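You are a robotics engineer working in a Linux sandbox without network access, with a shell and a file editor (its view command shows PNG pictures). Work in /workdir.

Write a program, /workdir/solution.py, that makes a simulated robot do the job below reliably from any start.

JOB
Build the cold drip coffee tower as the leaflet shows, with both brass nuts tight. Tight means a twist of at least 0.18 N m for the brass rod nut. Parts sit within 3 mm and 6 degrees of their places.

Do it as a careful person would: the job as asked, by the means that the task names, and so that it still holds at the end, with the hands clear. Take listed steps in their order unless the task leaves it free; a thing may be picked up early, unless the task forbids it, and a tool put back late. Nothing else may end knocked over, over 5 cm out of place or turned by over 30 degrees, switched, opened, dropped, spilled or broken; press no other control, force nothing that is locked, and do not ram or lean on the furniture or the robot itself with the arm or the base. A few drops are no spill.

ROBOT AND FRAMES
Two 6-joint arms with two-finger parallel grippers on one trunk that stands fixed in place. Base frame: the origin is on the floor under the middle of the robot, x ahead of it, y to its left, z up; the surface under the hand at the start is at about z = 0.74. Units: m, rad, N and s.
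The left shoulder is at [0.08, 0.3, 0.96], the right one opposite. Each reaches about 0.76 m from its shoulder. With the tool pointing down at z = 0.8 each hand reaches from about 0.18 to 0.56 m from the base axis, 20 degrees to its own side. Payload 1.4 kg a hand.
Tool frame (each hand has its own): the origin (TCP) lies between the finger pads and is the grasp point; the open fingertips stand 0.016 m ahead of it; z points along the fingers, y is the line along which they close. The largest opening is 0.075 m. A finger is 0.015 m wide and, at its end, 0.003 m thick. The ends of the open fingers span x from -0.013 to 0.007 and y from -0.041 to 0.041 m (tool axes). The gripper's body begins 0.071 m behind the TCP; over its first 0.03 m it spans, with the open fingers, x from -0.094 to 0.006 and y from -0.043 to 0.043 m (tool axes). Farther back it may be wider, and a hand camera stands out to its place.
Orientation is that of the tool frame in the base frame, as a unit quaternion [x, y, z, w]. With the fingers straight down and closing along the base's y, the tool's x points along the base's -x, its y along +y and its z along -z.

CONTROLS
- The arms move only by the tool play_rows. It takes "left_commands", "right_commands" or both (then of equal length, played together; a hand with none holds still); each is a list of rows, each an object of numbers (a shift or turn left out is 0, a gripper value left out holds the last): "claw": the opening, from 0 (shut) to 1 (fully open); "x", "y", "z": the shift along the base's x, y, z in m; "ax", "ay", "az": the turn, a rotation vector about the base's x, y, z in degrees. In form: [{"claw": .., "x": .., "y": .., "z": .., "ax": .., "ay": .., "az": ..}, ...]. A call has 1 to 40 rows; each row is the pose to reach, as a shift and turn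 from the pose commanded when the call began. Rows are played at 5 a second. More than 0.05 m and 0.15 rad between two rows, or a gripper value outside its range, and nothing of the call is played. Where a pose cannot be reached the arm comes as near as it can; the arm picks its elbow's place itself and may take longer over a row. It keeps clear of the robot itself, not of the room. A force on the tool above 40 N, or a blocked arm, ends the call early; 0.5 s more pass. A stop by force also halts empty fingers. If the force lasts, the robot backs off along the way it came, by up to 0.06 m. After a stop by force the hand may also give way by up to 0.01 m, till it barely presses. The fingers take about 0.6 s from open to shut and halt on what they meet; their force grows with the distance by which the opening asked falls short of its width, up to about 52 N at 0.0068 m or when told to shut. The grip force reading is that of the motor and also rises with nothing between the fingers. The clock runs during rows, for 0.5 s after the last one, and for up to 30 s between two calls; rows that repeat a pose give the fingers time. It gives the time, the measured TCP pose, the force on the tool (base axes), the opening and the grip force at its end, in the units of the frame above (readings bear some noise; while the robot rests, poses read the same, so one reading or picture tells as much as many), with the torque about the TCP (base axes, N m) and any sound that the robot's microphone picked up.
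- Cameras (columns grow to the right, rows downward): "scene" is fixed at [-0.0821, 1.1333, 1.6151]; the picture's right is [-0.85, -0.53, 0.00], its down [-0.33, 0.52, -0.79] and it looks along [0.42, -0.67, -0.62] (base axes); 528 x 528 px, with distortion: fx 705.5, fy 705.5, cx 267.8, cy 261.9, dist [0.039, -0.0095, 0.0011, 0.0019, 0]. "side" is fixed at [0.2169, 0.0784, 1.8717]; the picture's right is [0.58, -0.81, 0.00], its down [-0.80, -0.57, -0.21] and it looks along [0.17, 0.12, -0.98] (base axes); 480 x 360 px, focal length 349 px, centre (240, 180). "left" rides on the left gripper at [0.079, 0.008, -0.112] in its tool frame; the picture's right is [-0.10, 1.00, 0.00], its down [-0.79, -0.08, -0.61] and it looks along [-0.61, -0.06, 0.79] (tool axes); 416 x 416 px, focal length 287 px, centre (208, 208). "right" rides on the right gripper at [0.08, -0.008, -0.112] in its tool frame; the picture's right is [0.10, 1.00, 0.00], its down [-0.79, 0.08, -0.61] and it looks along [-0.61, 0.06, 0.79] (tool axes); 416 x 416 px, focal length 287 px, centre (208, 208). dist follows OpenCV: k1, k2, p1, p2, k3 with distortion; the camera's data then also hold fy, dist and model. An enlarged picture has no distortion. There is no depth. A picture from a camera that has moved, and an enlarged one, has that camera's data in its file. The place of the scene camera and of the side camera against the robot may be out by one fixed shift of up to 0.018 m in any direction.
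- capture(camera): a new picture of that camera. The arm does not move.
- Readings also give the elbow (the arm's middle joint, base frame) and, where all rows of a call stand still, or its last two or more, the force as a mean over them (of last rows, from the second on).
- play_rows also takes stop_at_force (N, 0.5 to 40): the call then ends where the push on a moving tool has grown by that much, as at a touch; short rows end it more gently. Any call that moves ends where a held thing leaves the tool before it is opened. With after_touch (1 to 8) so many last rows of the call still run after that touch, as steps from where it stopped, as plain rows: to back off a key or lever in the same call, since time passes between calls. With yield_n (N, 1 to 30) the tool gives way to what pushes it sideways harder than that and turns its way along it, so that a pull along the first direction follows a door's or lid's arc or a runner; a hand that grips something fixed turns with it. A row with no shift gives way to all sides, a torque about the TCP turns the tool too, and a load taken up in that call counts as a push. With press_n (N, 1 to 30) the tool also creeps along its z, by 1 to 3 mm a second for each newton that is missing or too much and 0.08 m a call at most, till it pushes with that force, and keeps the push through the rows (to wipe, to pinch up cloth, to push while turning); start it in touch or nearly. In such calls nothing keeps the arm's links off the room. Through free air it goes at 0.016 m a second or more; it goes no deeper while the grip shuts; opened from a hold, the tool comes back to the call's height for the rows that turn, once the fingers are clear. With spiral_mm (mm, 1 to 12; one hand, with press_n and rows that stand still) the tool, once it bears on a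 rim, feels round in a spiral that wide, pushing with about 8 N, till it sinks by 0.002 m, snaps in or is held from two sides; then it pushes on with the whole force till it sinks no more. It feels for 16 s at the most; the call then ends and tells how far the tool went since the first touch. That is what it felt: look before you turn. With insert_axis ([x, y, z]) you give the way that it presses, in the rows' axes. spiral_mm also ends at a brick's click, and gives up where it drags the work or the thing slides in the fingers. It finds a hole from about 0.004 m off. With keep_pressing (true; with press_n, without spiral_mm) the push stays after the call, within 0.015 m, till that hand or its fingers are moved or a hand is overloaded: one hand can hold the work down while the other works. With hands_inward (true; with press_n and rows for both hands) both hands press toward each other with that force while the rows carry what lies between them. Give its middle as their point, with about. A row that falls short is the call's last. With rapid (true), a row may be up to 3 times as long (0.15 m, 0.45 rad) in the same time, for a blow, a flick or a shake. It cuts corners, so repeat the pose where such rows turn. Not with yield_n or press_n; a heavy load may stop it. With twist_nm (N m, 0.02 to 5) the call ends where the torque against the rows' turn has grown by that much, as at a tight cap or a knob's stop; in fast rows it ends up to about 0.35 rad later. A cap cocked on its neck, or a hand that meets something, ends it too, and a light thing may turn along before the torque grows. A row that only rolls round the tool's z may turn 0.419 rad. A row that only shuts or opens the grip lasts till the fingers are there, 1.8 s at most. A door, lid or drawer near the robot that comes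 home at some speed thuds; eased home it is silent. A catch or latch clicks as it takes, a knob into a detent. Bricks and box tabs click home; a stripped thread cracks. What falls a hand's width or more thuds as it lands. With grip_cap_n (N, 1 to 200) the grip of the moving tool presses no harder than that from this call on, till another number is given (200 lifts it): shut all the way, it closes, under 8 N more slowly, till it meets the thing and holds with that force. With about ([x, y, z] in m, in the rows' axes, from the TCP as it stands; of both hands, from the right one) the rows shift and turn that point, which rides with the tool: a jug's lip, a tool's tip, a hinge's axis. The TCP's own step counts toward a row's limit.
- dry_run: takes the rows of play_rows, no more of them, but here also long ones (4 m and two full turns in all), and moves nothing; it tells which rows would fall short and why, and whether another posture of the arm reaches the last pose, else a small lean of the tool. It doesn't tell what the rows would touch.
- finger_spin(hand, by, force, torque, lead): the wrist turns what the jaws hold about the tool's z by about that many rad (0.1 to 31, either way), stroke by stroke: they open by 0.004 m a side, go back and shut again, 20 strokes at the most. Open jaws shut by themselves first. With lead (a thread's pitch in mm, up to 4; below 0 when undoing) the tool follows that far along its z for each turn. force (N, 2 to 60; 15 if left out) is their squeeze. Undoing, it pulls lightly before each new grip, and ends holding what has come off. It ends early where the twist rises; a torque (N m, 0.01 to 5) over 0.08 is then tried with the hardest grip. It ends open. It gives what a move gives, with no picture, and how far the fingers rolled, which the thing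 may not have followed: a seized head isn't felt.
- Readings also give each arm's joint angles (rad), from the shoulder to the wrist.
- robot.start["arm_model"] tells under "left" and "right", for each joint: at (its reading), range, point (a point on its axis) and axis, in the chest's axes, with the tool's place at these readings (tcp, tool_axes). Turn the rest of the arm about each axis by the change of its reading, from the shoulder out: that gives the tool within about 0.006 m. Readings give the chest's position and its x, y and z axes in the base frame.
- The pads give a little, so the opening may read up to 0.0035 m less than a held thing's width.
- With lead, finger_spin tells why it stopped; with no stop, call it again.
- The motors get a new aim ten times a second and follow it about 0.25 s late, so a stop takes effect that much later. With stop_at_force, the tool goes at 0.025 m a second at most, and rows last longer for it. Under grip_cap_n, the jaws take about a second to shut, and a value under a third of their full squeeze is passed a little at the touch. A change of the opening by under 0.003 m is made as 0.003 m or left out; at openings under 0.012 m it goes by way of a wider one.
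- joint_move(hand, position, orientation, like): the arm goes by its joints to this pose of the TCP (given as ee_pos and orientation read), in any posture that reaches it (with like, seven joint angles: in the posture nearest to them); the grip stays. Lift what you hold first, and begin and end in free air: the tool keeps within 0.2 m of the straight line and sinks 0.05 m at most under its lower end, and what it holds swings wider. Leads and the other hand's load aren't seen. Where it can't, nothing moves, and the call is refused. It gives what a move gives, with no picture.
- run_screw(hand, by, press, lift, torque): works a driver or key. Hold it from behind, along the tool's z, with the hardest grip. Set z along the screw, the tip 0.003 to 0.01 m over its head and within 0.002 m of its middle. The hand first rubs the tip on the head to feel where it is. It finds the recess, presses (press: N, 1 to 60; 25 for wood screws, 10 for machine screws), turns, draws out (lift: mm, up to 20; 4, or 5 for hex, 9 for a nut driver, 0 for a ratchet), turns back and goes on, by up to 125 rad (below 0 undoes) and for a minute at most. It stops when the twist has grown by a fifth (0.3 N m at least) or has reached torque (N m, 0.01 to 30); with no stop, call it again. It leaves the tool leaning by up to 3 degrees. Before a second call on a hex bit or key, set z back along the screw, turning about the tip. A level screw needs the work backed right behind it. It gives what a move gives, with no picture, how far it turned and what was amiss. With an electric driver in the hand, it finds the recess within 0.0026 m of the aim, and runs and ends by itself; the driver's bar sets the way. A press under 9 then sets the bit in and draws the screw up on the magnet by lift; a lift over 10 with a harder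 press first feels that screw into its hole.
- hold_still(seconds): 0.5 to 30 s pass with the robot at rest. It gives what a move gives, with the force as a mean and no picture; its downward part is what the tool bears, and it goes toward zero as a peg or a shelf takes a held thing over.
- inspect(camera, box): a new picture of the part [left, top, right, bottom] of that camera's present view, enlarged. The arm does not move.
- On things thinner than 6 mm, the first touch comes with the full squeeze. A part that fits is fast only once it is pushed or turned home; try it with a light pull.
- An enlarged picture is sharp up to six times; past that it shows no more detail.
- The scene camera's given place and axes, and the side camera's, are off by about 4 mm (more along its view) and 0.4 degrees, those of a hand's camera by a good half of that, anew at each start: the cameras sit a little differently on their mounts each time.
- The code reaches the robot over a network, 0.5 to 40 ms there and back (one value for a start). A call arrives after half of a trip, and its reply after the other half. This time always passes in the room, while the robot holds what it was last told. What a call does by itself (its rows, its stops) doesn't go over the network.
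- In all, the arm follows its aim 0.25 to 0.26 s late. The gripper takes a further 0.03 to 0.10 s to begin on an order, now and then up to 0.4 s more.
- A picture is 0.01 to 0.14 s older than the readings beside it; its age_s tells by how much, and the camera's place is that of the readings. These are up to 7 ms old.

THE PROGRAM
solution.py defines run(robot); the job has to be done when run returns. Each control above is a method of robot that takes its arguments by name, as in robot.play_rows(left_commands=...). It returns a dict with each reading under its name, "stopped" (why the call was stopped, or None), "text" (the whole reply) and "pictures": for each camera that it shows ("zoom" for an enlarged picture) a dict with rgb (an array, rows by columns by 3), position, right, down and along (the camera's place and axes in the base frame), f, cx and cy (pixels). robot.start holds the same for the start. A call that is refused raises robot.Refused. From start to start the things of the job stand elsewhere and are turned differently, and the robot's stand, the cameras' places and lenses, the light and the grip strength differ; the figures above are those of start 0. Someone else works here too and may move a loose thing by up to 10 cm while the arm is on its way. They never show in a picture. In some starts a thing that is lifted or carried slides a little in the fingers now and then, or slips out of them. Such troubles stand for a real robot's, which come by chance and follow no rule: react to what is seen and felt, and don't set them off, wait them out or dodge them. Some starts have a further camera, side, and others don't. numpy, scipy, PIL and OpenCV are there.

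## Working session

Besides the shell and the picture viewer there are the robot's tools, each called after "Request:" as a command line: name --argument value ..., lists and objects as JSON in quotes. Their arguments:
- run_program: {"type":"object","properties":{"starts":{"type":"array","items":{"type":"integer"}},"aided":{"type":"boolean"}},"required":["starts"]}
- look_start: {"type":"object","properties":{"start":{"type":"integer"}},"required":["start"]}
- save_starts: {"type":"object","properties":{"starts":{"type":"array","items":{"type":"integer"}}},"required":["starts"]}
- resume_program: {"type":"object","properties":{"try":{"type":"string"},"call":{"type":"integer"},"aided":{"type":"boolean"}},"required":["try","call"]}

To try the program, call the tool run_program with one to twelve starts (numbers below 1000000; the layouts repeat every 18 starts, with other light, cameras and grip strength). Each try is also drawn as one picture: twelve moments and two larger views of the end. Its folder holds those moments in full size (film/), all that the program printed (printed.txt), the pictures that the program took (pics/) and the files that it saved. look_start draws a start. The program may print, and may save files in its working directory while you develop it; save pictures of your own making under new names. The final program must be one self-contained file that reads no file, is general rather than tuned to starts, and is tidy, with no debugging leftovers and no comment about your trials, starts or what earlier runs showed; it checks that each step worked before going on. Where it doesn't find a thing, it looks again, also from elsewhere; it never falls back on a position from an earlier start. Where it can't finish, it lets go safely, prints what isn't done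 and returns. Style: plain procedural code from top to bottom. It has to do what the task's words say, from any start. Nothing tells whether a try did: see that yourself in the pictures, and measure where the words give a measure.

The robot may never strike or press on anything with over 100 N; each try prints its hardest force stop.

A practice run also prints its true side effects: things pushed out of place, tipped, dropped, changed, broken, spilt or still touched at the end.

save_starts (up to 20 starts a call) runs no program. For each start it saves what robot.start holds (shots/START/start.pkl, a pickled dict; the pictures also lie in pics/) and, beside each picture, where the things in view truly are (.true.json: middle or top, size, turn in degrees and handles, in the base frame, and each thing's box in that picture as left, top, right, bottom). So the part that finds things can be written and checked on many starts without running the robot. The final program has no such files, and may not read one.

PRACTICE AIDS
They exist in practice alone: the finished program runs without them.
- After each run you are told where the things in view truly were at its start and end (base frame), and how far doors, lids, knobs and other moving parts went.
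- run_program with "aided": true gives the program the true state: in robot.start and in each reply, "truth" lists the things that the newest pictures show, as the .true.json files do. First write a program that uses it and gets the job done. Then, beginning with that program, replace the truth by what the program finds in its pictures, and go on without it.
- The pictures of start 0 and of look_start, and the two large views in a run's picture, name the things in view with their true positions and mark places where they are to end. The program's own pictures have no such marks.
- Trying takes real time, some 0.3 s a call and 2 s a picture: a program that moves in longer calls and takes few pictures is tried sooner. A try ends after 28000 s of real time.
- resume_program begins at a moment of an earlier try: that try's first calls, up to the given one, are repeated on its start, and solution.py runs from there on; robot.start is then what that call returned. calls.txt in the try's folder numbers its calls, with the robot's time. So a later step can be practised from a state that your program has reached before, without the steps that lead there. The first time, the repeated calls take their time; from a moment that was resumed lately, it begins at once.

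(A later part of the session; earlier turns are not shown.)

```bash
cd /workdir && cat src/10_head.py src/20_shapes.py src/30_vision.py
```

```text
"""Builds the cold drip coffee tower with two soft, loosely calibrated arms."""
import cv2
import numpy as np
from scipy.spatial.transform import Rotation

HANDS = ("left", "right")
SIDE = {"left": 1, "right": -1}
OTHER = {"left": "right", "right": "left"}
TABLE = 0.74
MM = 0.001
DEG = np.pi / 180
UP = np.array([0.0, 0.0, 1.0])
RANDOM = np.random.default_rng(1)


# ---------------------------------------------------------------- rigid poses

def turn(vector):
    return cv2.Rodrigues(np.asarray(vector, float))[0]


def turn_vector(R):
    return Rotation.from_matrix(R).as_rotvec()


def unit(v):
    return v / (np.linalg.norm(v, axis=-1, keepdims=True) + 1e-12)


def wrap(angle, period=2 * np.pi):
    return (angle + period / 2) % period - period / 2


def pose(R, p):
    T = np.eye(4)
    T[:3, :3] = R
    T[:3, 3] = p
    return T


def upright(x, y, z=TABLE, yaw=0.0):
    return pose(turn(UP * yaw), [x, y, z])


def inverse(T):
    return pose(T[:3, :3].T, -T[:3, :3].T @ T[:3, 3])


def apply(T, points):
    return np.asarray(points) @ T[:3, :3].T + T[:3, 3]


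def apply_each(poses, points):
    return points @ np.swapaxes(poses[..., :3, :3], -1, -2) + poses[..., None, :3, 3]


def shifted(T, shift):
    return pose(np.eye(3), shift) @ T


def tool_pose(p, heading, tilt):
    """A tool that closes on a level line and points down, tilted toward its heading."""
    return pose(turn(UP * heading) @ turn([0, np.pi - tilt, 0]), p)


def twisted(T, twist):
    """The pose shifted by twist[:3] and turned about its own origin by twist[3:]."""
    return pose(turn(twist[3:]) @ T[:3, :3], T[:3, 3] + twist[:3])


def twist_between(A, B):
    return np.r_[B[:3, 3] - A[:3, 3], turn_vector(B[:3, :3] @ A[:3, :3].T)]


def yaw_of(T):
    return np.arctan2(T[1, 0], T[0, 0])


def lean_of(T):
    return np.arccos(np.clip(T[2, 2], -1, 1))


# ---------------------------------------------------------------- shapes of the things
# A piece is a list of edge samples (point, the normals of its two faces), a list of solids (a box
# cut to a hollow cylinder: low corner, high corner, x, inner and outer radius) and a material.
# Sizes are given in mm. A thing is a dict with its kind and the pose T of its foot.

WOOD, CORK, BRASS, BLUE, RED, GREEN, GREY, STEEL, GLASS, DARK, STONE, TABLETOP, WHITE = range(13)
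ROD_X = 70 * MM
ROD_TOP = 200 * MM
LEAFLET_SLANT = 150 / 260


def lathe(profile, material, x=0.0):
    """A turned piece from its closed, anticlockwise (radius, height) profile."""
    points = np.array(profile, float)
    steps = np.roll(points, -1, 0) - points
    normals = unit(np.c_[steps[:, 1], -steps[:, 0]])
    facets = 72 if points[:, 0].max() > 20 else 36
    angles = np.arange(facets) * 2 * np.pi / facets
    half = np.pi / facets

    def swept(rz, lag=0.0):
        return np.c_[rz[0] * np.cos(angles + lag), rz[0] * np.sin(angles + lag), np.full(facets, rz[1])]

    edges, solids = [], []
    for i, (point, step) in enumerate(zip(points, steps)):
        if point[0] > 0 and normals[i - 1] @ step < 0:
            ring = np.c_[swept(point), swept(normals[i - 1]), swept(normals[i])]
            edges.append(ring[::1 if point[0] > 8 else 3])
        radius = min(point[0], point[0] + step[0])
        if radius > 0:
            count = int(abs(step[1]) / 2.5)
            for k in range(count):
                edges.append(np.c_[swept(point + step * (k + 0.5) / count),
                                   swept(normals[i], -half), swept(normals[i], half)])
            if step[1] > 0:
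                solids.append([x - radius, -radius, point[1], x + radius, radius, point[1] + step[1],
                               x, points[:, 0].min(), radius])
    edges = np.vstack(edges)
    edges[:, 0] += x
    return edges, np.array(solids), material


def block(low, high, material, axes=(0, 1, 2), bore=(0.0, 0.0)):
    """A box with its edges along the given axes, and an upright bore (x, radius)."""
    corners = np.array([low, high], float)
    edges = []
    for a in axes:
        b, c = (a + 1) % 3, (a + 2) % 3
        for along in np.arange(low[a] + 3, high[a] - 2, 3.0):
            for i, j in ((0, 0), (0, 1), (1, 0), (1, 1)):
                row = np.zeros(9)
                row[[a, b, c, 3 + b, 6 + c]] = along, corners[i, b], corners[j, c], 2 * i - 1, 2 * j - 1
                edges.append(row)
    return np.array(edges), np.array([[*low, *high, *bore, 1000.0]]), material


def sheet(corners, spacing, material, solids=()):
    """The rim of a thin, nearly flat piece, along the open line through its corners."""
    corners = np.array(corners, float)
    normal = unit(np.cross(corners, np.roll(corners, -1, 0)).sum(0))
    edges = []
    for a, b in zip(corners, corners[1:]):
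        outward = 0.01 * unit(np.cross(b - a, normal))
        count = max(2, int(np.linalg.norm(b - a) / spacing))
        edges += [np.r_[a + (b - a) * (k + 0.5) / count, outward + normal, outward - normal] for k in range(count)]
    return np.array(edges), np.array(solids).reshape(-1, 9), material


def tube(inner, outer, low, high, material, bevel=0.0, x=0.0):
    top = [(outer, high - bevel), (outer - bevel, high)] if bevel else [(outer, high)]
    return lathe([(inner, low), (outer, low), *top, (inner, high)], material, x)


def spindle(h):
    return lathe([(4.6, 0), (13, 0), (13, 7), (9.3, 11), (10.2, h / 2), (9.3, h - 11), (13, h - 7), (13, h),
                  (4.6, h)], WOOD)


def vessel(radius, height, band, colour, neck):
    return shape(radius, height, tube(radius, radius + 0.3, band, band + 4.4, colour),
                 tube(radius - 2, radius, 15, height, GLASS), tube(0, neck, 0, 15, GLASS))


def fingertip(side):
    corners = [(-24.7, 37.5, -9.6), (-15.7, 37.5, 2.9), (-3.2, 37.5, 15.7), (5.8, 37.5, 15.7), (5.8, 39.8, 15.7),
               (6.3, 43.8, -9.6)]
    return sheet(np.array(corners) * [1, side, 1], 0.7, DARK)


def shape(radius, height, *pieces):
    edges = np.vstack([p[0] for p in pieces])
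    return {"radius": radius * MM, "height": height * MM, "pieces": [p[0][:, :3] * MM for p in pieces],
            "points": edges[:, :3] * MM, "face_a": edges[:, 3:6], "face_b": edges[:, 6:9],
            "material": np.concatenate([np.full(len(p[0]), p[2]) for p in pieces]),
            "solids": np.vstack([p[1] for p in pieces]) * MM,
            "solid_material": np.concatenate([np.full(len(p[1]), p[2]) for p in pieces])}


SHAPES = {
    "leaflet": shape(290, 260,
                     sheet([(0, -212, 2), (0, 212, 2), (150, 212, 260), (150, -212, 260), (0, -212, 2)], 8, GREY,
                           [[0, -208, 6, 1, 208, 256, 0, 0, 1000], [20, -205, 0, 175, 205, 6, 0, 0, 1000]]),
                     sheet([(10, 212, 2), (190, 212, 2), (190, -212, 2), (10, -212, 2)], 16, GREY)),
    "base": shape(107, 200, block((-95, -50, 1.5), (95, 50, 19), STONE),
                  lathe([(32.1 + 2.5 * np.cos(a), 22 + 2 * np.sin(a)) for a in (np.arange(8) + 0.5) * np.pi / 4], BRASS),
                  tube(0, 3.9, 20, 200, STEEL, 0, 70), tube(0, 3.9, 20, 200, STEEL, 0, -70)),
    "mat": shape(29, 9, tube(0, 29, 0, 9, CORK, 1.5)),
    "beaker": vessel(28, 65, 49.5, RED, 28),
    "long": shape(13, 88, spindle(88)),
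    "short": shape(13, 62, spindle(62)),
    "yoke": shape(85, 10, tube(21, 34, 0, 10, WOOD, 0.8),
                  tube(4.7, 15, 0, 10, WOOD, 0.8, 70), tube(4.7, 15, 0, 10, WOOD, 0.8, -70),
                  block((27, -15, 0), (70, 15, 9.7), WOOD, (0,), (70, 4.7)),
                  block((-70, -15, 0), (-27, 15, 9.7), WOOD, (0,), (-70, 4.7))),
    "cup": vessel(27, 56, 41, GREEN, 20),
    "sieve": shape(16, 43, tube(0, 16, 0, 3, GREY), tube(0, 2, 3, 29, STEEL), tube(0, 6, 29, 43, STEEL, 2.5)),
    "spreader": shape(28, 14, tube(0, 28, 5, 14, GREY), tube(0, 23, 0, 5, GREY)),
    "nut": shape(13, 16, lathe([(0, 0), (9, 0), (9, 4), (12.5, 4), (12.5, 13), (10.5, 16), (0, 16)], BRASS)),
    "flask": vessel(28, 86, 69.4, BLUE, 20),
    "valve": shape(16, 104, tube(0, 16, 0, 11, BLUE), tube(0, 3, 11, 82, STEEL), tube(0, 6, 82, 104, BLUE, 2.5)),
    "lid": shape(29, 15, tube(8.7, 29, 5.5, 15, WOOD, 1.8), tube(8.7, 24, 0, 5.5, WOOD)),
    "trunk": shape(460, 700, block((-90, -440, 70), (155, 440, 155), DARK), tube(0, 35, 155, 700, DARK, 0, -50)),
    "fingertips": shape(50, 16, fingertip(1), fingertip(-1)),
}
# On the table, the spreader's wall mirrors its green, and what lies under the rim is lost in the shade.
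SHADED_SPREADER = shape(28, 14, tube(0, 28, 5, 14, WHITE), tube(0, 23, 0, 5, GREY))
# When the sieve lies on its side, its disc mirrors the table.
TOPPLED_SIEVE = shape(16, 43, tube(0, 16, 0, 3, STEEL), tube(0, 2, 3, 29, WHITE), tube(0, 6, 29, 43, WHITE, 2.5))
# How far a part may lean after a fall, in degrees.
TOPPLED = {"beaker": (90, 180), "cup": (90, 65, 180), "flask": (90, 180), "nut": (90,), "long": (90,), "short": (90,),
           "sieve": (105,), "valve": (96,)}
TRUNK = {"kind": "trunk", "T": upright(0, 0)}
THINGS = []


def resting(kind, x, y, yaw, lean):
    """The pose of a thing that rests on the table, with its middle over x, y."""
    R = turn(UP * yaw) @ turn([0, lean, 0])
    foot = [x, y] - R[:2, 2] * SHAPES[kind]["height"] / 2
    return pose(R, [*foot, TABLE - (SHAPES[kind]["points"] @ R[2]).min(initial=0)])


def among_solids(thing, points):
    """Points in the axes of a thing's solids; the leaflet's slant with its board."""
    local = apply(inverse(thing["T"]), points)
    if thing["kind"] == "leaflet":
        local[..., 0] -= LEAFLET_SLANT * local[..., 2]
    return local


def gap(thing, centres, radii):
    """The distance of each ball from the thing; it is exact only up to 4 cm."""
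    form, local = SHAPES[thing["kind"]], among_solids(thing, centres)
    solids = form["solids"]
    result = np.maximum(solids[:, :3].min(0) - local, local - solids[:, 3:6].max(0)).max(-1)
    near = result - radii < 0.04
    if near.any():
        p = local[near][:, None]
        box = np.maximum(solids[:, :3] - p, p - solids[:, 3:6])
        r = np.hypot(p[..., 0] - solids[:, 6], p[..., 1])
        flat = np.maximum(box[..., :2].max(-1), np.maximum(r - solids[:, 8], solids[:, 7] - r))
        both = np.maximum(flat, box[..., 2])
        result[near] = np.where(both < 0, both, np.hypot(flat.clip(0), box[..., 2].clip(0))).min(1)
    return result - radii


def is_vessel(thing):
    return GLASS in SHAPES[thing["kind"]]["solid_material"]


def middle_of(thing):
    return apply(thing["T"], UP * SHAPES[thing["kind"]]["height"] / 2)


def without(things, *left_out):
    return [thing for thing in things if not any(thing is other for other in left_out)]


# ---------------------------------------------------------------- pictures

TABLE_TINT = {}


def ramp(x, zero, one):
    return np.clip((x - zero) / (one - zero), 0, 1)


def project(view, points):
    local = (points - view["T"][:3, 3]) @ view["T"][:3, :3]
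    return local[..., :2] / np.maximum(local[..., 2:], 0.01) * view["f"] + view["centre"]


def on_level(view, pixels, z):
    """Where the rays through these pixels reach the height z."""
    local = (np.asarray(pixels, float) - view["centre"]) / view["f"]
    rays = np.concatenate([local, np.ones_like(local[..., :1])], -1) @ view["T"][:3, :3].T
    return view["T"][:3, 3] + rays * (z - view["T"][2, 3]) / np.minimum(rays[..., 2:], -1e-3)


def sample(image, pixels, border=0.0):
    """Image values at a two-dimensional array of pixel places."""
    return cv2.remap(image, np.asarray(pixels.clip(-9, 9999), np.float32), None, cv2.INTER_LINEAR, borderValue=border)


def tint_of(rgb):
    logs = np.log(cv2.GaussianBlur(rgb, (0, 0), 0.9) + 6)
    return logs[..., 0] - logs[..., 1], logs[..., 2] - logs[..., 1]


def table_tint(rgb):
    """The commonest tint among the bright, greenish pixels; it carries a camera's colour cast."""
    a, b = tint_of(rgb.astype(np.float32))
    green = (a + b < -0.12) & (np.abs(a - b) < 0.25) & (rgb[..., 1] > 100) & (rgb[..., 1] < 245)
    tints = np.c_[a[green], b[green]]
    tint = np.median(tints, 0)
    for width in (0.06, 0.03, 0.02):
        tint = np.average(tints, 0, np.exp(-((tints - tint) ** 2).sum(1) / width ** 2) + 1e-9)
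    return tint


def material_shares(a, b, light, table_light):
    """How much each pixel looks like each material, from 0 to 255. a, b: its red and blue against the table's."""
    warm = ramp(b - a, -0.1, -0.2)
    grey = ramp(a + b, 0.07, 0.15) * ramp(a, 0.3, 0.2) * ramp(a, -0.02, 0.03) * ramp(light, 30, 50)
    tan = ramp(light / table_light, 0.72, 0.88) * ramp(b, -0.14, -0.21)
    maps = {WOOD: ramp(a, 0.15, 0.27) * ramp(b - a, -0.01, -0.07) * ramp(b + 1.6 * a, -0.4, -0.2) * (1 - tan),
            CORK: ramp(a, 0.12, 0.24) * warm * ramp(b, -0.08, -0.18) * ramp(light, 40, 65)
            * np.maximum(ramp(b + 1.3 * a, -0.4, -0.22), ramp(light, 110, 85) * ramp(a, 0.25, 0.35)),
            BRASS: ramp(a, 0.03, 0.12) * ramp(b + 1.3 * a * ramp(light, 240, 210), -0.05, -0.25),
            BLUE: ramp(b - a, 0.2, 0.42) * ramp(b, 0.12, 0.25) * ramp(light, 45, 75),
            RED: ramp(a, 0.1, 0.3) * ramp(b + 0.6 * a, -0.05, 0.08),
            GREEN: ramp(a, -0.05, -0.16) * ramp(b + 0.3 * a, 0.07, 0.0) * ramp(light, 40, 60),
            GREY: grey,
            WHITE: ramp(a + b, 0.03, 0.1) * ramp(a, 0.3, 0.2) * ramp(a, -0.03, 0.01) * ramp(light / table_light, 0.25, 0.4),
            STEEL: ramp(a, 0.35, 0.2) * ramp(np.abs(b - a), 0.4, 0.25) * ramp(light, 30, 50),
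            GLASS: ramp(b - a, 0.03, 0.07) * ramp(a, 0.05, 0.02) * ramp(light, 70, 100),
            DARK: ramp(light, 220, 70),
            STONE: np.maximum(grey, ramp(light / table_light, 0.62, 0.45) * ramp(np.hypot(a, b), 0.25, 0.15)),
            TABLETOP: ramp(np.hypot(a, b), 0.08, 0.05)}
    return {material: cv2.convertScaleAbs(share, alpha=255) for material, share in maps.items()}


def material_maps(rgb, tint):
    a, b = (part - np.float32(table) for part, table in zip(tint_of(rgb), tint))
    light = rgb.max(2)
    table_light = float(np.median(np.r_[light[np.hypot(a, b) < 0.065], np.full(500, 190)]))
    strips = [material_shares(*strip, table_light) for strip in zip(*(np.array_split(x, 8) for x in (a, b, light)))]
    return {material: np.vstack([strip[material] for strip in strips]) for material in strips[0]}


def lens_of(picture):
    axes = Rotation.from_matrix(np.c_[picture["right"], picture["down"], picture["along"]]).as_matrix()
    return {"T": pose(axes, picture["position"]), "f": picture["f"], "size": np.array(picture["rgb"].shape[1::-1]),
            "centre": np.array([picture["cx"], picture["cy"]]) - 0.5}


def make_view(picture, camera):
    """A picture made ready for fitting; "clear" marks the pixels that may be used."""
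    rgb = picture["rgb"].astype(np.float32)
    clear = np.zeros(rgb.shape[:2], np.uint8)
    clear[3:-3, 3:-3] = 1
    return dict(lens_of(picture), camera=camera, clear=clear, rgb=cv2.GaussianBlur(rgb, (0, 0), 0.7),
                maps=material_maps(rgb, TABLE_TINT[camera]))
< truncated lines 346-357 >
...f join_tiles(tiles, whole, times):
    """One large picture from the enlarged tiles of a camera's view."""
    size = (whole["rgb"].shape[1] * times, whole["rgb"].shape[0] * times)
    joined = dict(whole, f=whole["f"] * times, cx=whole["cx"] * times, cy=whole["cy"] * times)
    total, weight = np.zeros((size[1], size[0], 3), np.float32), np.zeros((size[1], size[0], 1), np.float32)
    coarse = cv2.resize(whole["rgb"], size).astype(np.float32)
    for tile in tiles:
        k = joined["f"] / tile["f"]
        move = np.array([[k, 0, joined["cx"] - 0.5 - k * (tile["cx"] - 0.5)],
                         [0, k, joined["cy"] - 0.5 - k * (tile["cy"] - 0.5)]])
        rgb = cv2.warpAffine(tile["rgb"], move, size, borderMode=cv2.BORDER_REPLICATE)
        inside = cv2.dilate(cv2.warpAffine(np.ones(tile["rgb"].shape[:2], np.uint8), move, size), np.ones((3, 3))) > 0
        total[inside] += rgb[inside] * np.median((coarse[inside][::50] + 1) / (rgb[inside][::50] + 1.0))
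        weight[inside] += 1
    joined["rgb"] = np.where(weight > 0, total / np.maximum(weight, 1), coarse)
    return joined


# ---------------------------------------------------------------- outlines and their fit

def looks_of(thing):
    if thing["kind"] == "sieve" and lean_of(thing["T"]) > 1:
        return TOPPLED_SIEVE
    shaded = thing["kind"] == "spreader" and middle_of(thing)[2] < TABLE + 9 * MM
    return SHADED_SPREADER if shaded else SHAPES[thing["kind"]]


def crossed(thing, eye, points, material, see_through=GLASS):
    """Which sight lines from the eye through the points meet the thing: in front of
    the point, or anywhere in a piece of the same material, where no edge would show."""
    form = looks_of(thing)
    origin = among_solids(thing, eye)
    rays = among_solids(thing, points) - origin + 1e-9
    middle = UP * form["height"] / 2 - origin
    miss = middle @ middle - (rays @ middle) ** 2 / (rays ** 2).sum(1)
    near = np.flatnonzero(miss < form["radius"] ** 2 + form["height"] ** 2 / 4)
    result = np.zeros(len(points), bool)
    if len(near) and len(form["solids"]):
        solids, ray = form["solids"], rays[near, None, :]
        one, two = (solids[:, :3] - origin) / ray, (solids[:, 3:6] - origin) / ray
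        enter, leave = np.minimum(one, two).max(2).clip(0), np.maximum(one, two).min(2)
        leave = np.where(form["solid_material"] == material[near, None], leave,
                         np.minimum(leave, form["solid_material"] != see_through))
        x, y, dx, dy = origin[0] - solids[:, 6], origin[1], ray[..., 0], ray[..., 1]
        closest = np.clip(-(x * dx + y * dy) / (dx ** 2 + dy ** 2), enter, leave)
        least, first, last = (np.hypot(x + t * dx, y + t * dy) for t in (closest, enter, leave))
        result[near] = ((enter < leave) & (least < solids[:, 8]) & (np.maximum(first, last) > solids[:, 7])).any(1)
    return result


def outline(view, thing, others=()):
    """The points of the thing's outline that the view can see, their outward normals and materials."""
    form, eye = looks_of(thing), view["T"][:3, 3]
    sight = apply(inverse(thing["T"]), eye) - form["points"]
    a, b = (sight * form["face_a"]).sum(1), (sight * form["face_b"]).sum(1)
    rim = a * b < 0
    normals = unit(np.abs(b[rim, None]) * form["face_a"][rim] + np.abs(a[rim, None]) * form["face_b"][rim])
    points, normals, material = apply(thing["T"], form["points"][rim]), normals @ thing["T"][:3, :3].T, form["material"][rim]
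    seen = (points[:, 2] > TABLE + 4.5 * MM) | (material != GREY) | (form is not SHADED_SPREADER)
    for other in [thing] + without(others, thing):
        seen &= ~crossed(other, eye, points + normals * 0.7 * MM, material)
    return points[seen], normals[seen], material[seen]


def by_material(view, material, pixels):
    """Each row of pixel places looked up in the map of its own material."""
    values = np.zeros(pixels.shape[:2], np.float32)
    for m in np.unique(material):
        values[material == m] = sample(view["maps"][m], pixels[material == m]) * np.float32(1 / 255)
    return values


def contrast(view, edge, shifts, depth):
    """For each shift of an outline, the share of its points that have their material
    just inside and something else just outside."""
    points, normals, material = thinned([part[edge[2] != STEEL] for part in edge], 60)
    if len(points) == 0:
        return np.zeros(len(shifts))
    R, eye = view["T"][:3, :3], view["T"][:3, 3]
    lens = R @ np.array([[view["f"], 0, 0], [0, view["f"], 0], [*view["centre"], 1]])
    inward = np.where(np.isin(material, (RED, GREEN, BLUE, BRASS)), 1.5 * MM, depth)[:, None]
    sides = []
    for offset in (-inward, depth):
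        u, v, w = (np.add.outer(a, b, dtype=np.float32)
                   for a, b in zip(((points + offset * normals - eye) @ lens).T, (shifts @ lens).T))
        sides.append(cv2.merge([u / w.clip(0.01), v / w.clip(0.01)]))
    clear = sample(view["clear"], sides[0])
    change = np.maximum(by_material(view, material, sides[0]) - by_material(view, material, sides[1]), 0)
    return (change * clear).sum(0) / np.maximum(clear.sum(0), 0.8 * len(points))


def find_edges(view, edge, reach):
    """Seeks each outline point's edge along its normal, up to reach pixels away."""
    points, normals, material = edge
    places = project(view, points)
    clear = sample(view["clear"], places[None])[0] > 0 if len(points) else np.zeros(0, bool)
    if not clear.any():
        return None
    points, normals, material, places = points[clear], normals[clear], material[clear], places[clear]
    outward = unit(project(view, points + normals * 1e-4) - places)
    steps = np.arange(-reach - 4, reach + 5)
    line = places[:, None] + steps[:, None] * outward[:, None]
    beside = 1.5 * outward[:, None, ::-1] * [1, -1]
    colour = sum(sample(view["rgb"], line + k * beside) for k in (-1, 0, 1)) / 3
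    slope = np.linalg.norm(colour[:, 4:-2] - colour[:, 2:-4], axis=2) / 2
    member = by_material(view, material, line)
    inside = np.maximum(member[:, 1:-7], (member[:, 2:-6] + member[:, 3:-5]) / 2)
    outside = np.minimum(member[:, 7:-1], member[:, 8:])
    change = np.maximum(inside - outside * np.where(np.isin(material, (GREY, WHITE, STONE)), 0.7, 1)[:, None],
                        0.35 * inside * ramp(slope[:, 1:-1], 6, 12) * (material[:, None] != GLASS))
    # Steel mirrors its surroundings: any edge will do, but not so far off as a rod's other side.
    close = np.abs(steps[4:-4]) < 1 + 2.2 * MM * view["f"] / np.linalg.norm(points - view["T"][:3, 3], axis=1)[:, None]
    change = np.where(material[:, None] == STEEL, 0.6 * inside * close, change)
    peak = (slope[:, 1:-1] >= slope[:, :-2]) & (slope[:, 1:-1] > slope[:, 2:]) & (slope[:, 1:-1] > 3) & (change > 0.25)
    score = peak * sample(view["clear"], line[:, 4:-4]) * change * np.sqrt(slope[:, 1:-1])
    best = (score / (1 + (steps[4:-4] / reach) ** 2)).argmax(1)
    rows = np.arange(len(best))
    before, top, after = (slope[rows, best + k] for k in range(3))
    offset = best - reach + 0.5 * (after - before) / np.maximum(2 * top - before - after, 1e-3)
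    found = score[rows, best] > 0
    return {"points": points[found], "outward": outward[found], "material": material[found], "asked": len(points),
            "offset": offset[found], "pixels": (places + offset[:, None] * outward)[found]}


def edge_equations(view, thing, match, scale):
    """Robust normal equations for the twists of the thing and of the camera."""
    points = apply(thing["T"], match["local"])
    R, eye = view["T"][:3, :3], view["T"][:3, 3]
    local = (points - eye) @ R
    outward = match["outward"]
    error = ((match["pixels"] - project(view, points)) * outward).sum(1)
    pull = np.c_[outward, -(outward * local[:, :2]).sum(1) / local[:, 2]] @ R.T * view["f"] / local[:, 2:]
    J = np.c_[pull, np.cross(points - thing["T"][:3, 3], pull), -pull, -np.cross(points - eye, pull)]
    noise = 1.5 ** 2 + (0.6 * MM * view["f"] / local[:, 2]) ** 2
    weight = 1 / (1 + (error / scale) ** 2) ** 2 / noise
    return (J.T * weight) @ J, (J.T * weight) @ error


def loosen(node, shift=0, angle=0, shared=None):
    """Lets a fit move a view or thing by about shift (mm) and angle (degrees), and by unknowns that it
    shares with others: shared = (their name, their values so far, its twist for a unit change of each)."""
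    spread = np.r_[np.broadcast_to(shift, 3) * MM, np.broadcast_to(angle, 3) * DEG]
    return {"node": node, "home": node["T"].copy(), "own": np.diag(spread)[:, spread > 0], "shared": shared}


def match_edges(views, things, reach, others):
    matches = []
    for view in views:
        hiding = [thing for thing in without(others, *things) + things if thing is TRUNK or in_sight(view, thing)]
        for thing in things:
            if in_sight(view, thing):
                pixels = max(2, int(round(reach * pixels_per_mm(view, thing))))
                match = find_edges(view, outline(view, thing, hiding), pixels)
                if match and len(match["points"]) > 3:
                    match["local"] = apply(inverse(thing["T"]), match["points"])
                    matches.append((view, thing, match, pixels))
    return matches


def fit(views, things, loose, reaches, others=()):
    """Moves the loose views and things till the outlines lie on the pictures' edges.
    reaches: how far (mm) each round seeks the edges. Returns the changes of the shared unknowns."""
    prior, shared, links = np.zeros(0), {}, {}
    for item in loose:
        index, basis = len(prior) + np.arange(item["own"].shape[1]), item["own"]
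        prior = np.r_[prior, np.zeros(len(index))]
        if item["shared"]:
            name, values, common = item["shared"]
            if name not in shared:
                shared[name] = len(prior) + np.arange(len(values))
                prior = np.r_[prior, -values]
            index, basis = np.r_[index, shared[name]], np.c_[basis, common]
        links[id(item["node"])] = index, basis
    fixed = np.zeros(0, int), np.zeros((6, 0))
    x = np.zeros(len(prior))
    for reach in reaches:
        matches = match_edges(views, things, reach, others)
        for share in (1.0, 0.6, 0.45):
            H, g = np.eye(len(prior)), prior.copy()
            moved = {id(item["node"]): twist_between(item["home"], item["node"]["T"]) for item in loose}
            for view, thing, match, pixels in matches:
                (i, A), (j, B) = links.get(id(thing), fixed), links.get(id(view), fixed)
                basis, index = np.block([[A, np.zeros_like(B)], [np.zeros_like(A), B]]), np.r_[i, j]
                normal, gradient = edge_equations(view, thing, match, share * pixels)
                so_far = np.r_[moved.get(id(thing), np.zeros(6)), moved.get(id(view), np.zeros(6))]
                H[np.ix_(index, index)] += basis.T @ normal @ basis
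                g[index] += basis.T @ (gradient + normal @ so_far)
            x = np.linalg.solve(H, g)
            for item in loose:
                index, basis = links[id(item["node"])]
                item["node"]["T"] = twisted(item["home"], basis @ x[index])
    return {name: x[index] for name, index in shared.items()}


def pixels_per_mm(view, thing):
    return view["f"] * MM / np.linalg.norm(middle_of(thing) - view["T"][:3, 3])


def in_sight(view, thing):
    corners = apply(thing["T"], SHAPES[thing["kind"]]["points"][::11])
    return sample(view["clear"], project(view, corners)[None]).any()


def support(views, thing, others=(), within=1.2):
    """The share of a thing's visible outline, glass aside, that lies within so many mm of an edge, and how much
    of it is visible, in whole outlines. Sharper views count for more, and what is missed behind glass for less."""
    good, asked, visible = 0.0, 1e-9, 0.0
    for view in [view for view in views if in_sight(view, thing)]:
        eye, scale, edge = view["T"][:3, 3], pixels_per_mm(view, thing), outline(view, thing, others)
        tolerance = max(1.5, within * scale)
        # A vessel's band vanishes when seen end-on.
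        breadth = np.linalg.norm(np.cross(unit(middle_of(thing) - eye), thing["T"][:3, 2])) if is_vessel(thing) else 1
        weight = min(scale * breadth, 1.5) ** 2
        veiled = np.zeros(len(edge[0]), bool)
        for vessel in filter(is_vessel, [thing, *others]):
            veiled |= crossed(vessel, eye, edge[0] + edge[1] * 0.7 * MM, edge[2], None)
        for chosen, blame in ((~veiled, 1.0), (veiled, 0.25)):
            match = find_edges(view, [part[chosen & (edge[2] != GLASS)] for part in edge], int(2 * tolerance))
            if match:
                hits = (np.abs(match["offset"]) < tolerance).sum()
                good += weight * hits
                asked += weight * (hits + blame * (match["asked"] - hits))
                visible += match["asked"] / (outline(view, thing)[2] != GLASS).sum()
    return good / asked, visible


def grid(reach, step, u=(1.0, 0, 0), v=(0, 1.0, 0)):
    """Shifts that cover a disc in the plane of u and v."""
    ticks = np.arange(-int(reach / step), int(reach / step) + 1) * step
    a, b = (t.ravel() for t in np.meshgrid(ticks, ticks))
    keep = np.hypot(a, b) <= reach * 1.05
    return a[keep, None] * np.array(u) + b[keep, None] * np.array(v)


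def thinned(edge, count):
    keep = np.argsort(np.arange(len(edge[0])) * 0.618034 % 1)[:count]
    return tuple(part[keep] for part in edge)


def aim_view(view, things, reach, rolls=(0,)):
    """Turns a camera by up to reach degrees, to where the things' outlines suit its picture best."""
    edges = [outline(view, thing, things) for thing in things]
    points, normals, material = (np.concatenate(parts) for parts in zip(*edges))
    eye, R = view["T"][:3, 3], view["T"][:3, :3]
    margin = reach * DEG * view["f"]
    places = project(view, points)
    keep = (material != STEEL) & (places > -margin).all(1) & (places < view["size"] + margin).all(1)
    if keep.sum() < 20:
        return
    points, normals, material = thinned((points[keep], normals[keep], material[keep]), 400)
    step = min(0.4, reach / 8) * DEG
    turns = np.vstack([grid(reach * DEG, step, R[:, 0], R[:, 1]) + R[:, 2] * roll * DEG for roll in rolls])
    scores = []
    for batch in np.array_split(turns, len(turns) // 1000 + 1):
        axes = (Rotation.from_rotvec(batch).as_matrix() @ R).astype(np.float32)
        sides = []
        for depth in (-2 * MM, 2.5 * MM):
            local = ((points + depth * normals - eye).astype(np.float32) @ axes).transpose(1, 0, 2)
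            sides.append(local[..., :2] / np.maximum(local[..., 2:], 0.01) * view["f"] + view["centre"])
        change = np.maximum(by_material(view, material, sides[0]) - by_material(view, material, sides[1]), 0)
        scores.append(((change - 0.15) * sample(view["clear"], sides[0])).sum(0))
    scores = np.concatenate(scores) - 5 * (np.linalg.norm(turns, axis=1) / (reach * DEG)) ** 2
    view["T"] = twisted(view["T"], np.r_[0, 0, 0, turns[scores.argmax()]])
```

```bash
cd /workdir && cat src/40_arm.py src/45_body.py src/85_nuts.py
```

```text
# ---------------------------------------------------------------- the arms' kinematics
# Angles: yaw, shoulder, elbow, wrist pitch, wrist swing, roll. "links" are where the links truly
# stand; the motors' readings differ from them by the gears' play and by calibrated offsets.

UPPER_ARM = 0.264
FOREARM = np.array([-0.06, 0.0, 0.245])
WRIST = 0.074
TOOL = np.array([0.044, 0.0, 0.1663])
CHAIN = ((2, (0.02, 0, 0)), (1, (0, 0, UPPER_ARM)), (1, FOREARM), (1, (0, 0, WRIST)), (0, (0, 0, 0)), (2, TOOL))
JOINT_LOW = np.array([-2.3, -1.45, 0.38, -1.49, -1.45, -2.0])
JOINT_HIGH = np.array([2.3, 2.0, 2.9, 1.52, 1.45, 2.0])
# With a straighter elbow than this, the arm is unsteady.
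STEADY_ELBOW = 0.62
STIFFNESS = np.array([45, 80, 100, 15, 5, 6])
# How far the fingertips give under a newton without the motors' readings showing it.
FLEX = 0.3 * MM
PLAY = np.array([4.7, 1.1, 0.6, 1.0, 2.7, 1.7]) * 1e-3
# How far a motor's aim has to lead its joint to overcome friction, turning up and turning down.
# The shoulder's friction grows by the second table's amount for each metre of lever.
DRAG = np.array([[11, 5, 17, 23, 24, 21], [-11, -3, -24, -26, -23, -20]]) * 1e-3
DRAG_PER_LEVER = np.array([[0, 48, 0, 0, 0, 0], [0, -76, 0, 0, 0, 0]]) * 1e-3
# Likely sizes of the calibration's unknowns: joint offsets, twist of the arm's mount, shift of
# the hand, turn of its camera about the fingertips, sag of three joints per metre of lever.
SPREAD = np.r_[0.02, 0.02, 0.02, 0.04, 0.04, 0.05, [0.005] * 3, 0.006, 0.02, 0.002,
               0.002, 0.002, 0.005, [0.004] * 3, 0.02, 0.03, 0.06]
ARMS = {}


def chain(angles):
    """The frames at the six joints' far ends, from the shoulder; the last is the tool's."""
    angles = np.asarray(angles)
    T, frames = np.eye(4), []
    for i, (axis, link) in enumerate(CHAIN):
        a, b = (axis + 1) % 3, (axis + 2) % 3
        step = np.zeros(angles.shape[:-1] + (4, 4))
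        step[..., 3, 3] = step[..., axis, axis] = 1
        step[..., a, a] = step[..., b, b] = np.cos(angles[..., i])
        step[..., b, a] = np.sin(angles[..., i])
        step[..., a, b] = -step[..., b, a]
        step[..., :3, 3] = step[..., :3, :3] @ np.array(link, float)
        T = T @ step
        frames.append(T)
    return np.stack(frames, -3)


def jacobian(frames, point):
    """The twist of a point on the tool for a unit turn of each joint."""
    axes = np.array([frames[i, :3, axis] for i, (axis, _) in enumerate(CHAIN)])
    pivots = np.array([apply(frames[i], -np.array(link)) for i, (_, link) in enumerate(CHAIN)])
    return np.vstack([np.cross(axes, point - pivots).T, axes.T])


def solve_joints(hand, tools):
    """Link angles for tool poses; for poses out of reach, they lie beyond the joints' ends."""
    T = inverse(ARMS[hand]["mount"]) @ tools @ inverse(ARMS[hand]["hand"])
    x, z = T[..., :3, 0], T[..., :3, 2]
    wrist = T[..., :3, 3] - T[..., :3, :3] @ TOOL
    yaw = np.arctan2(wrist[..., 1], wrist[..., 0])
    out = np.stack([np.cos(yaw), np.sin(yaw), 0 * yaw], -1)
    pitch = np.arctan2((z * out).sum(-1), z[..., 2]) % (2 * np.pi)
    swing = np.arcsin(np.clip((z * np.cross(out, UP)).sum(-1), -1, 1))
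    swing_axis = out * np.cos(pitch)[..., None] - UP * np.sin(pitch)[..., None]
    roll = np.arctan2((np.cross(swing_axis, x) * z).sum(-1), (swing_axis * x).sum(-1))
    r = (wrist * out).sum(-1) - 0.02 - WRIST * np.sin(pitch)
    h = wrist[..., 2] - WRIST * np.cos(pitch)
    fore = np.linalg.norm(FOREARM)
    bend = np.arccos(np.clip((r * r + h * h - UPPER_ARM ** 2 - fore ** 2) / (2 * UPPER_ARM * fore), -1, 1))
    shoulder = np.arctan2(r, h) - np.arctan2(fore * np.sin(bend), UPPER_ARM + fore * np.cos(bend))
    elbow = bend - np.arctan2(FOREARM[0], FOREARM[2])
    return np.stack([yaw, shoulder, elbow, pitch - shoulder - elbow, swing, roll], -1)


def joint_room(hand, links):
    """How far the joints stay inside their ends; below 0, the posture is out of reach."""
    motors = links - ARMS[hand]["calibration"][:6] * SPREAD[:6]
    return np.minimum(np.minimum(motors - JOINT_LOW, JOINT_HIGH - motors).min(-1), links[..., 2] - JOINT_LOW[2])


def levers(angles):
    """How far the hand's weight hangs out from the shoulder, elbow and wrist."""
    frames = chain(angles)
    return -jacobian(frames, apply(frames[5], [-0.044, 0, -0.15]))[2, 1:4]


def offsets(hand, angles):
    values = ARMS[hand]["calibration"] * SPREAD
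    return values[:6] + np.r_[0, values[18:] * levers(angles), 0, 0]


def calibrate(hand, calibration):
    arm, values = ARMS[hand], calibration * SPREAD
    arm["calibration"] = calibration
    arm["mount"] = twisted(arm["given_mount"], values[6:12])
    arm["hand"] = pose(np.eye(3), values[12:15])
    arm["camera"] = pose(turn(values[15:18]), 0) @ arm["given_camera"]


def links_now(hand):
    return ARMS[hand]["gears"] + offsets(hand, ARMS[hand]["gears"])


def frames_at(hand, links):
    frames = ARMS[hand]["mount"] @ chain(links)
    frames[..., 5, :, :] = frames[..., 5, :, :] @ ARMS[hand]["hand"]
    return frames


def tool_now(hand):
    return frames_at(hand, links_now(hand))[5]


def camera_basis(hand, gears):
    """The hand camera's pose, and its twist for a unit change of each of the calibration's unknowns."""
    frames = frames_at(hand, gears + offsets(hand, gears))
    camera = frames[5] @ ARMS[hand]["camera"]
    joints = jacobian(frames, camera[:3, 3])
    carriers = []
    for frame in (ARMS[hand]["mount"], frames[5]):
        carriers.append(np.kron(np.eye(2), frame[:3, :3]))
        carriers[-1][:3, 3:] = np.cross(frame[:3, :3].T, camera[:3, 3] - frame[:3, 3]).T
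    return camera, np.hstack([joints, *carriers, joints[:, 1:4] * levers(gears)]) * SPREAD


def read_pose(reply, hand):
    return pose(Rotation.from_quat(reply[hand + "_orientation"]).as_matrix(), reply[hand + "_ee_pos"])


def read_motors(reply, hand):
    """The motors' angles, sharpened by the finer reading of the tool's position."""
    q, s = np.array(reply[hand + "_joint angles"]), -SIDE[hand]
    angles = np.array([s * q[0], q[1], q[3], q[4], s * (q[5] - np.pi / 2), s * q[6]])
    frames = ARMS[hand]["given_mount"] @ chain(angles)
    J = jacobian(frames, frames[5, :3, 3])[:3]
    return angles + J.T @ np.linalg.solve(J @ J.T + 0.02 * np.eye(3), reply[hand + "_ee_pos"] - frames[5, :3, 3])


def set_up_arm(start, hand):
    points = np.array(start["arm_model"][hand]["point"])
    shoulder = np.round(start["chest position"], 3) + [points[0, 0], points[0, 1], points[1, 2]]
    ARMS[hand] = arm = {"given_mount": pose(np.eye(3), shoulder), "held": None, "opening": start[hand + "_opening"],
                        "given_camera": inverse(read_pose(start, hand)) @ lens_of(start["pictures"][hand])["T"],
                        "anchored": False, "reading": list(start[hand + "_joint angles"])}
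    arm["gears"] = arm["aim"] = read_motors(start, hand)
    calibrate(hand, np.zeros(len(SPREAD)))
    forget_friction(hand)


# ---------------------------------------------------------------- the room that an arm takes up

FULL_OPENING = 0.075
# A finger's cross-sections in mm: z, x from, x to, thickness.
FINGER = np.array([(-72, -95, 8, 24), (-60, -95, 8, 24), (-50, -58, 7, 24), (-10, -25, 6, 6.5), (3, -16, 6, 4.5),
                   (16, -3, 6, 2.4)])


def balls(a, b, radius):
    count = int(np.linalg.norm(np.subtract(b, a)) / max(1.3 * radius, 5)) + 2
    return np.c_[np.linspace(a, b, count), np.full(count, radius)] * MM


def finger_balls(side, levels):
    rows = []
    for z in levels:
        low, high, radius = (np.interp(z, FINGER[:, 0], column) for column in FINGER.T[1:] * [[1], [1], [0.5]])
        rows.append(balls((low + radius, side * radius, z), (high - radius, side * radius, z), radius))
    return np.vstack(rows)


# Convex pieces: the frame that carries each, the side to which it opens, and its balls.
BODY = [(1, 0, balls((0, 0, -190), (0, 0, 0), 42)),
        (2, 0, balls((60, 0, -245), (0, 0, -215), 50)),
        (2, 0, balls((0, 0, -215), (0, 0, 0), 40)),
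        (3, 0, np.vstack([balls((0, 0, -74), (-50, 0, -20), 42), balls((0, 0, 0), (-55, 0, 0), 40)])),
        (5, 0, balls((-44, 0, -170), (-44, 0, -115), 34)),
        (5, 0, balls((-20, 0, -126), (80, 0, -123), 10)),
        (5, 0, balls((85, -8, -122), (85, 8, -122), 16)),
        (5, 0, np.vstack([balls((-73, y, -78), (-16, y, -78), 22) for y in (-23, 0, 23)]
                         + [balls((x, -39, -64), (x, 39, -64), 8) for x in (-87, -1)]))]
BODY += [(5, side, finger_balls(side, levels))
         for levels in ((-60, -50, -38, -28, -20, -14, -10), (-10, -5, 0, 4, 8, 12, 14.7)) for side in (1, -1)]
BODY_RADII = np.concatenate([piece[:, 3] for _, _, piece in BODY])
PAD = np.array([1, 0, 11]) * MM
# The farther a piece of the hand lies from the pads, the less sure its place is.
BODY_MARGINS = np.concatenate([(frame == 5) * 7 * MM * ramp(np.linalg.norm(piece[:, :3] - PAD, axis=1), 0.02, 0.09)
                               for frame, _, piece in BODY])


def body_at(hand, links, opening):
    """The centres of the balls, piece by piece."""
    frames = frames_at(hand, links)
    return [apply_each(frames[..., frame, :, :], piece[:, :3] + [0, side * opening / 2, 0])
            for frame, side, piece in BODY]


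def room_around(centres, radii, things):
    """For each set of balls, its least distance from the things, up to 4 cm."""
    least = np.full(centres.shape[:-2], 0.04)
    flat = centres.reshape(-1, 3)
    flat = flat[flat[:, 2] < TABLE + 0.4]
    for thing in things:
        if (np.abs(flat[:, :2] - thing["T"][:2, 3]).max(1) < SHAPES[thing["kind"]]["radius"] + 0.09).any():
            least = np.minimum(least, gap(thing, centres, radii).min(-1))
    return least


def clearance(hand, links, opening, things):
    """For each posture, how near the arm comes to the things, the trunk or the table.
    Fingertips are meant to go near the table, so their height counts tenfold."""
    centres = np.concatenate(body_at(hand, links, opening), -2)
    height = (centres[..., 2] - BODY_RADII - TABLE) * np.where(BODY_RADII < 6 * MM, 10, 1)
    return np.min([height.min(-1), room_around(centres, BODY_RADII + BODY_MARGINS, things),
                   room_around(centres, BODY_RADII + 3.5 * BODY_MARGINS, [TRUNK])], 0)


def arms_apart(hand, links, other_links):
    large = BODY_RADII > 11.5 * MM
    own, other = (np.concatenate(body_at(h, q, 0.075), -2)[..., large, :]
                  for h, q in ((hand, links), (OTHER[hand], other_links)))
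    squares = (own ** 2).sum(-1)[..., None] + (other ** 2).sum(-1) - 2 * own @ other.T
    return (np.sqrt(np.abs(squares)) - BODY_RADII[large] - BODY_RADII[large, None]).min((-1, -2))


def travel_clearance(hand, links, opening=FULL_OPENING):
    """The clearance of an arm under way, with its load, also from the other arm."""
    arm = ARMS[hand]
    things = without(THINGS, arm["held"])
    tools = frames_at(hand, links)[..., 5, :, :]
    least = np.minimum(clearance(hand, links, opening, things), tools[..., 2, 3] - TABLE - 0.016)
    if arm["held"]:
        points = SHAPES[arm["held"]["kind"]]["points"]
        load = apply_each(tools @ arm["grip"], points[RANDOM.integers(len(points), size=100)])
        least = np.minimum(least, np.minimum(room_around(load, 0.0, things + [TRUNK]), load[..., 2].min(-1) - TABLE))
    return np.minimum(least, arms_apart(hand, links, links_now(OTHER[hand])))


def joint_path(corners, step):
    """Postures along straight legs in joint space, so near that nothing moves much over step between two."""
    lengths = np.r_[0, np.cumsum(np.linalg.norm(np.diff(corners, axis=0) * [0.6, 0.6, 0.4, 0.3, 0.25, 0.15], axis=1))]
    at = np.linspace(0, lengths[-1], int(lengths[-1] / step) + 2)
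    return np.column_stack([np.interp(at, lengths, column) for column in np.transpose(corners)])


def random_stops(hand, ends, boldness):
    """Two postures to pass on the way between two ends: the tool drawn up and back from each, or a swerve of the joints."""
    tools = frames_at(hand, ends)[:, 5]
    tools[:, :3, 3] += RANDOM.uniform(0, 0.16, (2, 1)) * UP - RANDOM.uniform(0, 0.35, (2, 1)) ** 2 * tools[:, :3, 2]
    swerve = RANDOM.uniform([-0.2, -1, -0.4, -0.7, -0.2, -0.2], [0.2, 0, 0.9, 0.5, 0.2, 0.2], (2, 6)) * boldness
    return np.where(RANDOM.random((2, 1)) < 0.5, solve_joints(hand, tools),
                    ends + (ends[::-1] - ends) * RANDOM.uniform(0, 0.7, (2, 1)) ** 2 + swerve)


def plan_path(hand, goal, opening):
    """The corners of a short way to a posture that keeps clear of everything, or None."""
    ends = np.array([links_now(hand), goal])
    end_room, end_points = travel_clearance(hand, ends, opening), frames_at(hand, ends)[:, 5, :3, 3]
    stops = best_stops = ends + (ends[::-1] - ends) / 4
    passable, best_cost = None, np.inf
    for attempt in range(600):
        if attempt > 20 and attempt % 2:
            stops = best_stops + RANDOM.normal(0, 0.12, (2, 6)) * RANDOM.uniform(0, 1.3, (2, 1)) ** 2
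        elif attempt:
            stops = np.where(RANDOM.random((2, 1)) < 0.7, random_stops(hand, ends, min(1.3, 0.2 + attempt / 30)), best_stops)
        way = np.vstack([ends[0], stops.clip(JOINT_LOW + 0.08, JOINT_HIGH - 0.08), goal])
        for step in (0.04, 0.012):
            path = joint_path(way, step)
            away = np.linalg.norm(frames_at(hand, path)[:, 5, None, :3, 3] - end_points, axis=2)
            wanted = np.minimum(0.03, (end_room - 0.003 - 0.2 * np.abs(end_room) + 0.15 * away).min(1))
            shortfall = np.maximum(wanted - travel_clearance(hand, path, opening), 0)
            cost = step * (shortfall + 0.0005).sum()
            if cost > best_cost:
                break
        else:
            best_stops, best_cost = way[1:3], cost
            if (shortfall <= (0.6 + attempt / 3000) * wanted.clip(0)).all():
                passable, worst = way, shortfall.max()
        if passable is not None and worst <= attempt * 0.1 * MM:
            break
    return passable


def in_the_way(hand, links, eyes, points):
    """Whether the arm, fingers aside, comes between an eye and a point."""
    large = BODY_RADII > 13 * MM
    centres = np.concatenate(body_at(hand, links, 0.0), -2)[..., large, :] - points[..., None, :]
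    sight = (eyes - points)[..., None, :]
    along = np.clip((centres * sight).sum(-1) / (sight ** 2).sum(-1), 0, 1)
    return (np.linalg.norm(centres - along[..., None] * sight, axis=-1) < BODY_RADII[large] + 0.02).any(-1)


# ---------------------------------------------------------------- the nuts

PITCH = 1.25 * MM
NUT_HOME = 190 * MM
LAG_SCATTER = np.array([5, 8, 12, 12, 5, 4]) * 1e-3
# Well over the 0.18 N m asked for, and short of the twist that would turn the tower on the table.
TIGHT = 0.26


def swivel(robot, hand, centre, tool, start, end, free=False):
    """Swings a tool pose round the upright axis through centre, from one angle to another.
    Returns the clockwise twist that the hand then exerts: the mean of its reading and what its joints' lag tells."""
    angles = np.linspace(start, end, int(abs(end - start) / 0.1) + 2)[1:]
    path = solve_joints(hand, np.array([upright(*centre, a) @ upright(*-centre) @ tool for a in angles]))
    forget_friction(hand)
    if not follow(robot, hand, path, free=free):
        return 0.0
    J = jacobian(frames_at(hand, links_now(hand)), centre)[[0, 1, 2, 5]] / (STIFFNESS * LAG_SCATTER)
    load = np.linalg.lstsq(J.T, (links_now(hand) - path[-1]) / LAG_SCATTER, rcond=None)[0]
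    return (load[3] + ARMS[hand]["torque"][2]) / 2


def start_thread(robot, hand, place):
    """Gives the held nut its first turn, if it is seen to sit on the rod's tip; one that still rides high
    is eased toward the rod's axis meanwhile. Tells whether it is seen to have sunk onto the thread."""
    nut = ARMS[hand]["held"]
    seen, miss = sight_load(robot, hand, middle_of(nut)), (pose_of(place) - nut["T"])[:3, 3]
    if not seen or np.linalg.norm(miss) > 3.5 * MM:
        return False
    high = np.linalg.norm(miss) > 2 * MM
    shift = miss * high - 1.5 * MM * UP
    swivel(robot, hand, middle_of(nut) + shift, shifted(tool_now(hand), shift), 0, -place["turn"])
    if high:
        seen, miss = sight_load(robot, hand, middle_of(nut)), (pose_of(place) - nut["T"])[:3, 3]
    return seen > 0 and np.linalg.norm(miss) <= 2 * MM


def plan_strokes(nut):
    """The hand, first grasp and angle of the longest clockwise stroke that can be made with ease."""
    costs = {hand: strain_at(hand, nut, nut["T"], 0, 0.025, wide_opening("nut")) + TILTS[:, None] ** 2 for hand in HANDS}
    plans = []
    for hand in HANDS:
        for angle in np.array([120, 96, 72, 48, 30]) * DEG:
            total = over_stroke(costs[hand], angle) + 3 / angle
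            plans.append((total.min(), hand, grasps("nut").reshape(-1, 4, 4)[total.argmin()], angle))
    cost, *plan = min(plans, key=lambda plan: plan[0])
    return plan if np.isfinite(cost) else None


def stroke(robot, hand, centre, tool, angle, longest, twists):
    """Turns the gripped nut by up to the angle, in steps that shorten as its twist grows over that of the
    first steps, till it is tight or the fingers begin to roll off it. Notes each step's twist.
    Returns the angle turned and the most that the twist grew."""
    turned = grown = peak = 0.0
    while turned < angle - DEG and ARMS[hand]["opening"] > 0.02 and grown < TIGHT and (peak < 0.15 or grown > peak - 0.03):
        step = min(longest if grown < 0.05 else max(TIGHT + 0.04 - grown, 3 * DEG), angle - turned)
        twists.append(swivel(robot, hand, centre, tool, -turned, -turned - step))
        turned += step
        grown = twists[-1] - np.clip(np.median(twists[:24]), 0.03, 0.14)
        peak = max(peak, grown)
    return turned, peak


def tighten(robot, nut):
    """Runs a nut down its rod stroke by stroke. Tells whether it ended tight and is seen to be home."""
    plan = plan_strokes(nut)
    if plan is None:
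        return False
    hand, grasp, angle = plan
    opening, twists, peaks, tight = wide_opening("nut"), nut.setdefault("twists", []), np.zeros(5), False
    park(robot, OTHER[hand], middle_of(nut)[None])
    if not travel(robot, hand, solve_joints(hand, shifted(nut["T"] @ grasp, UP * 0.025)), opening):
        return False
    for count in range(int(9 * 2 * np.pi / angle)):
        # A stroke under load may have shifted the tower.
        if count % 4 == 0 or peaks[-1] > 0.1:
            views = watch(robot, nut, middle_of(nut), 0.11)
            refit(views, nut, loosen(nut, 0.5), 0.6 + 4 * peaks[-1])
            error = arm_error(views, hand, middle_of(nut))
        nut["T"] = the("base")["T"] @ nut["seat"]
        centre, tool = middle_of(nut) - error, shifted(nut["T"] @ grasp, -error)
        for _ in range(3):
            if np.linalg.norm(apply(tool_now(hand), PAD) - apply(tool, PAD)) > 2.5 * MM:
                glide(robot, hand, tool)
        far = nut["seat"][2, 3] > NUT_HOME + 1.2 * PITCH
        set_opening(robot, hand, 0, 36 if far else 200)
        longest = 10 * DEG if peaks[-1] > 0.2 else angle if far else 18 * DEG
        turned, peak = stroke(robot, hand, centre, tool, angle, longest, twists)
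        peaks = np.r_[peaks[1:], peak]
        # Weak fingers roll off the nut again and again, a little short of the twist aimed at.
        tight = peaks[-2:].min() > TIGHT or np.median(peaks) > 0.8 * TIGHT
        nut["seat"] = upright(*nut["seat"][:2, 3], max(NUT_HOME, nut["seat"][2, 3] - PITCH * turned / (2 * np.pi)))
        ease_off(robot, hand, opening)
        if tight or not turned or peaks.min() > 0.15:
            break
        swivel(robot, hand, centre, shifted(tool, UP * 5 * MM * (peak > 0.15)), -turned, 0, free=True)
    glide(robot, hand, shifted(tool_now(hand), UP * 0.025))
    home = {"on": the("base"), "seat": upright(*nut.pop("seat")[:2, 3], NUT_HOME), "leeway": MM}
    if seated(robot, hand, nut, home):
        nut["seat"] = home["seat"]
    return tight and "seat" in nut
```

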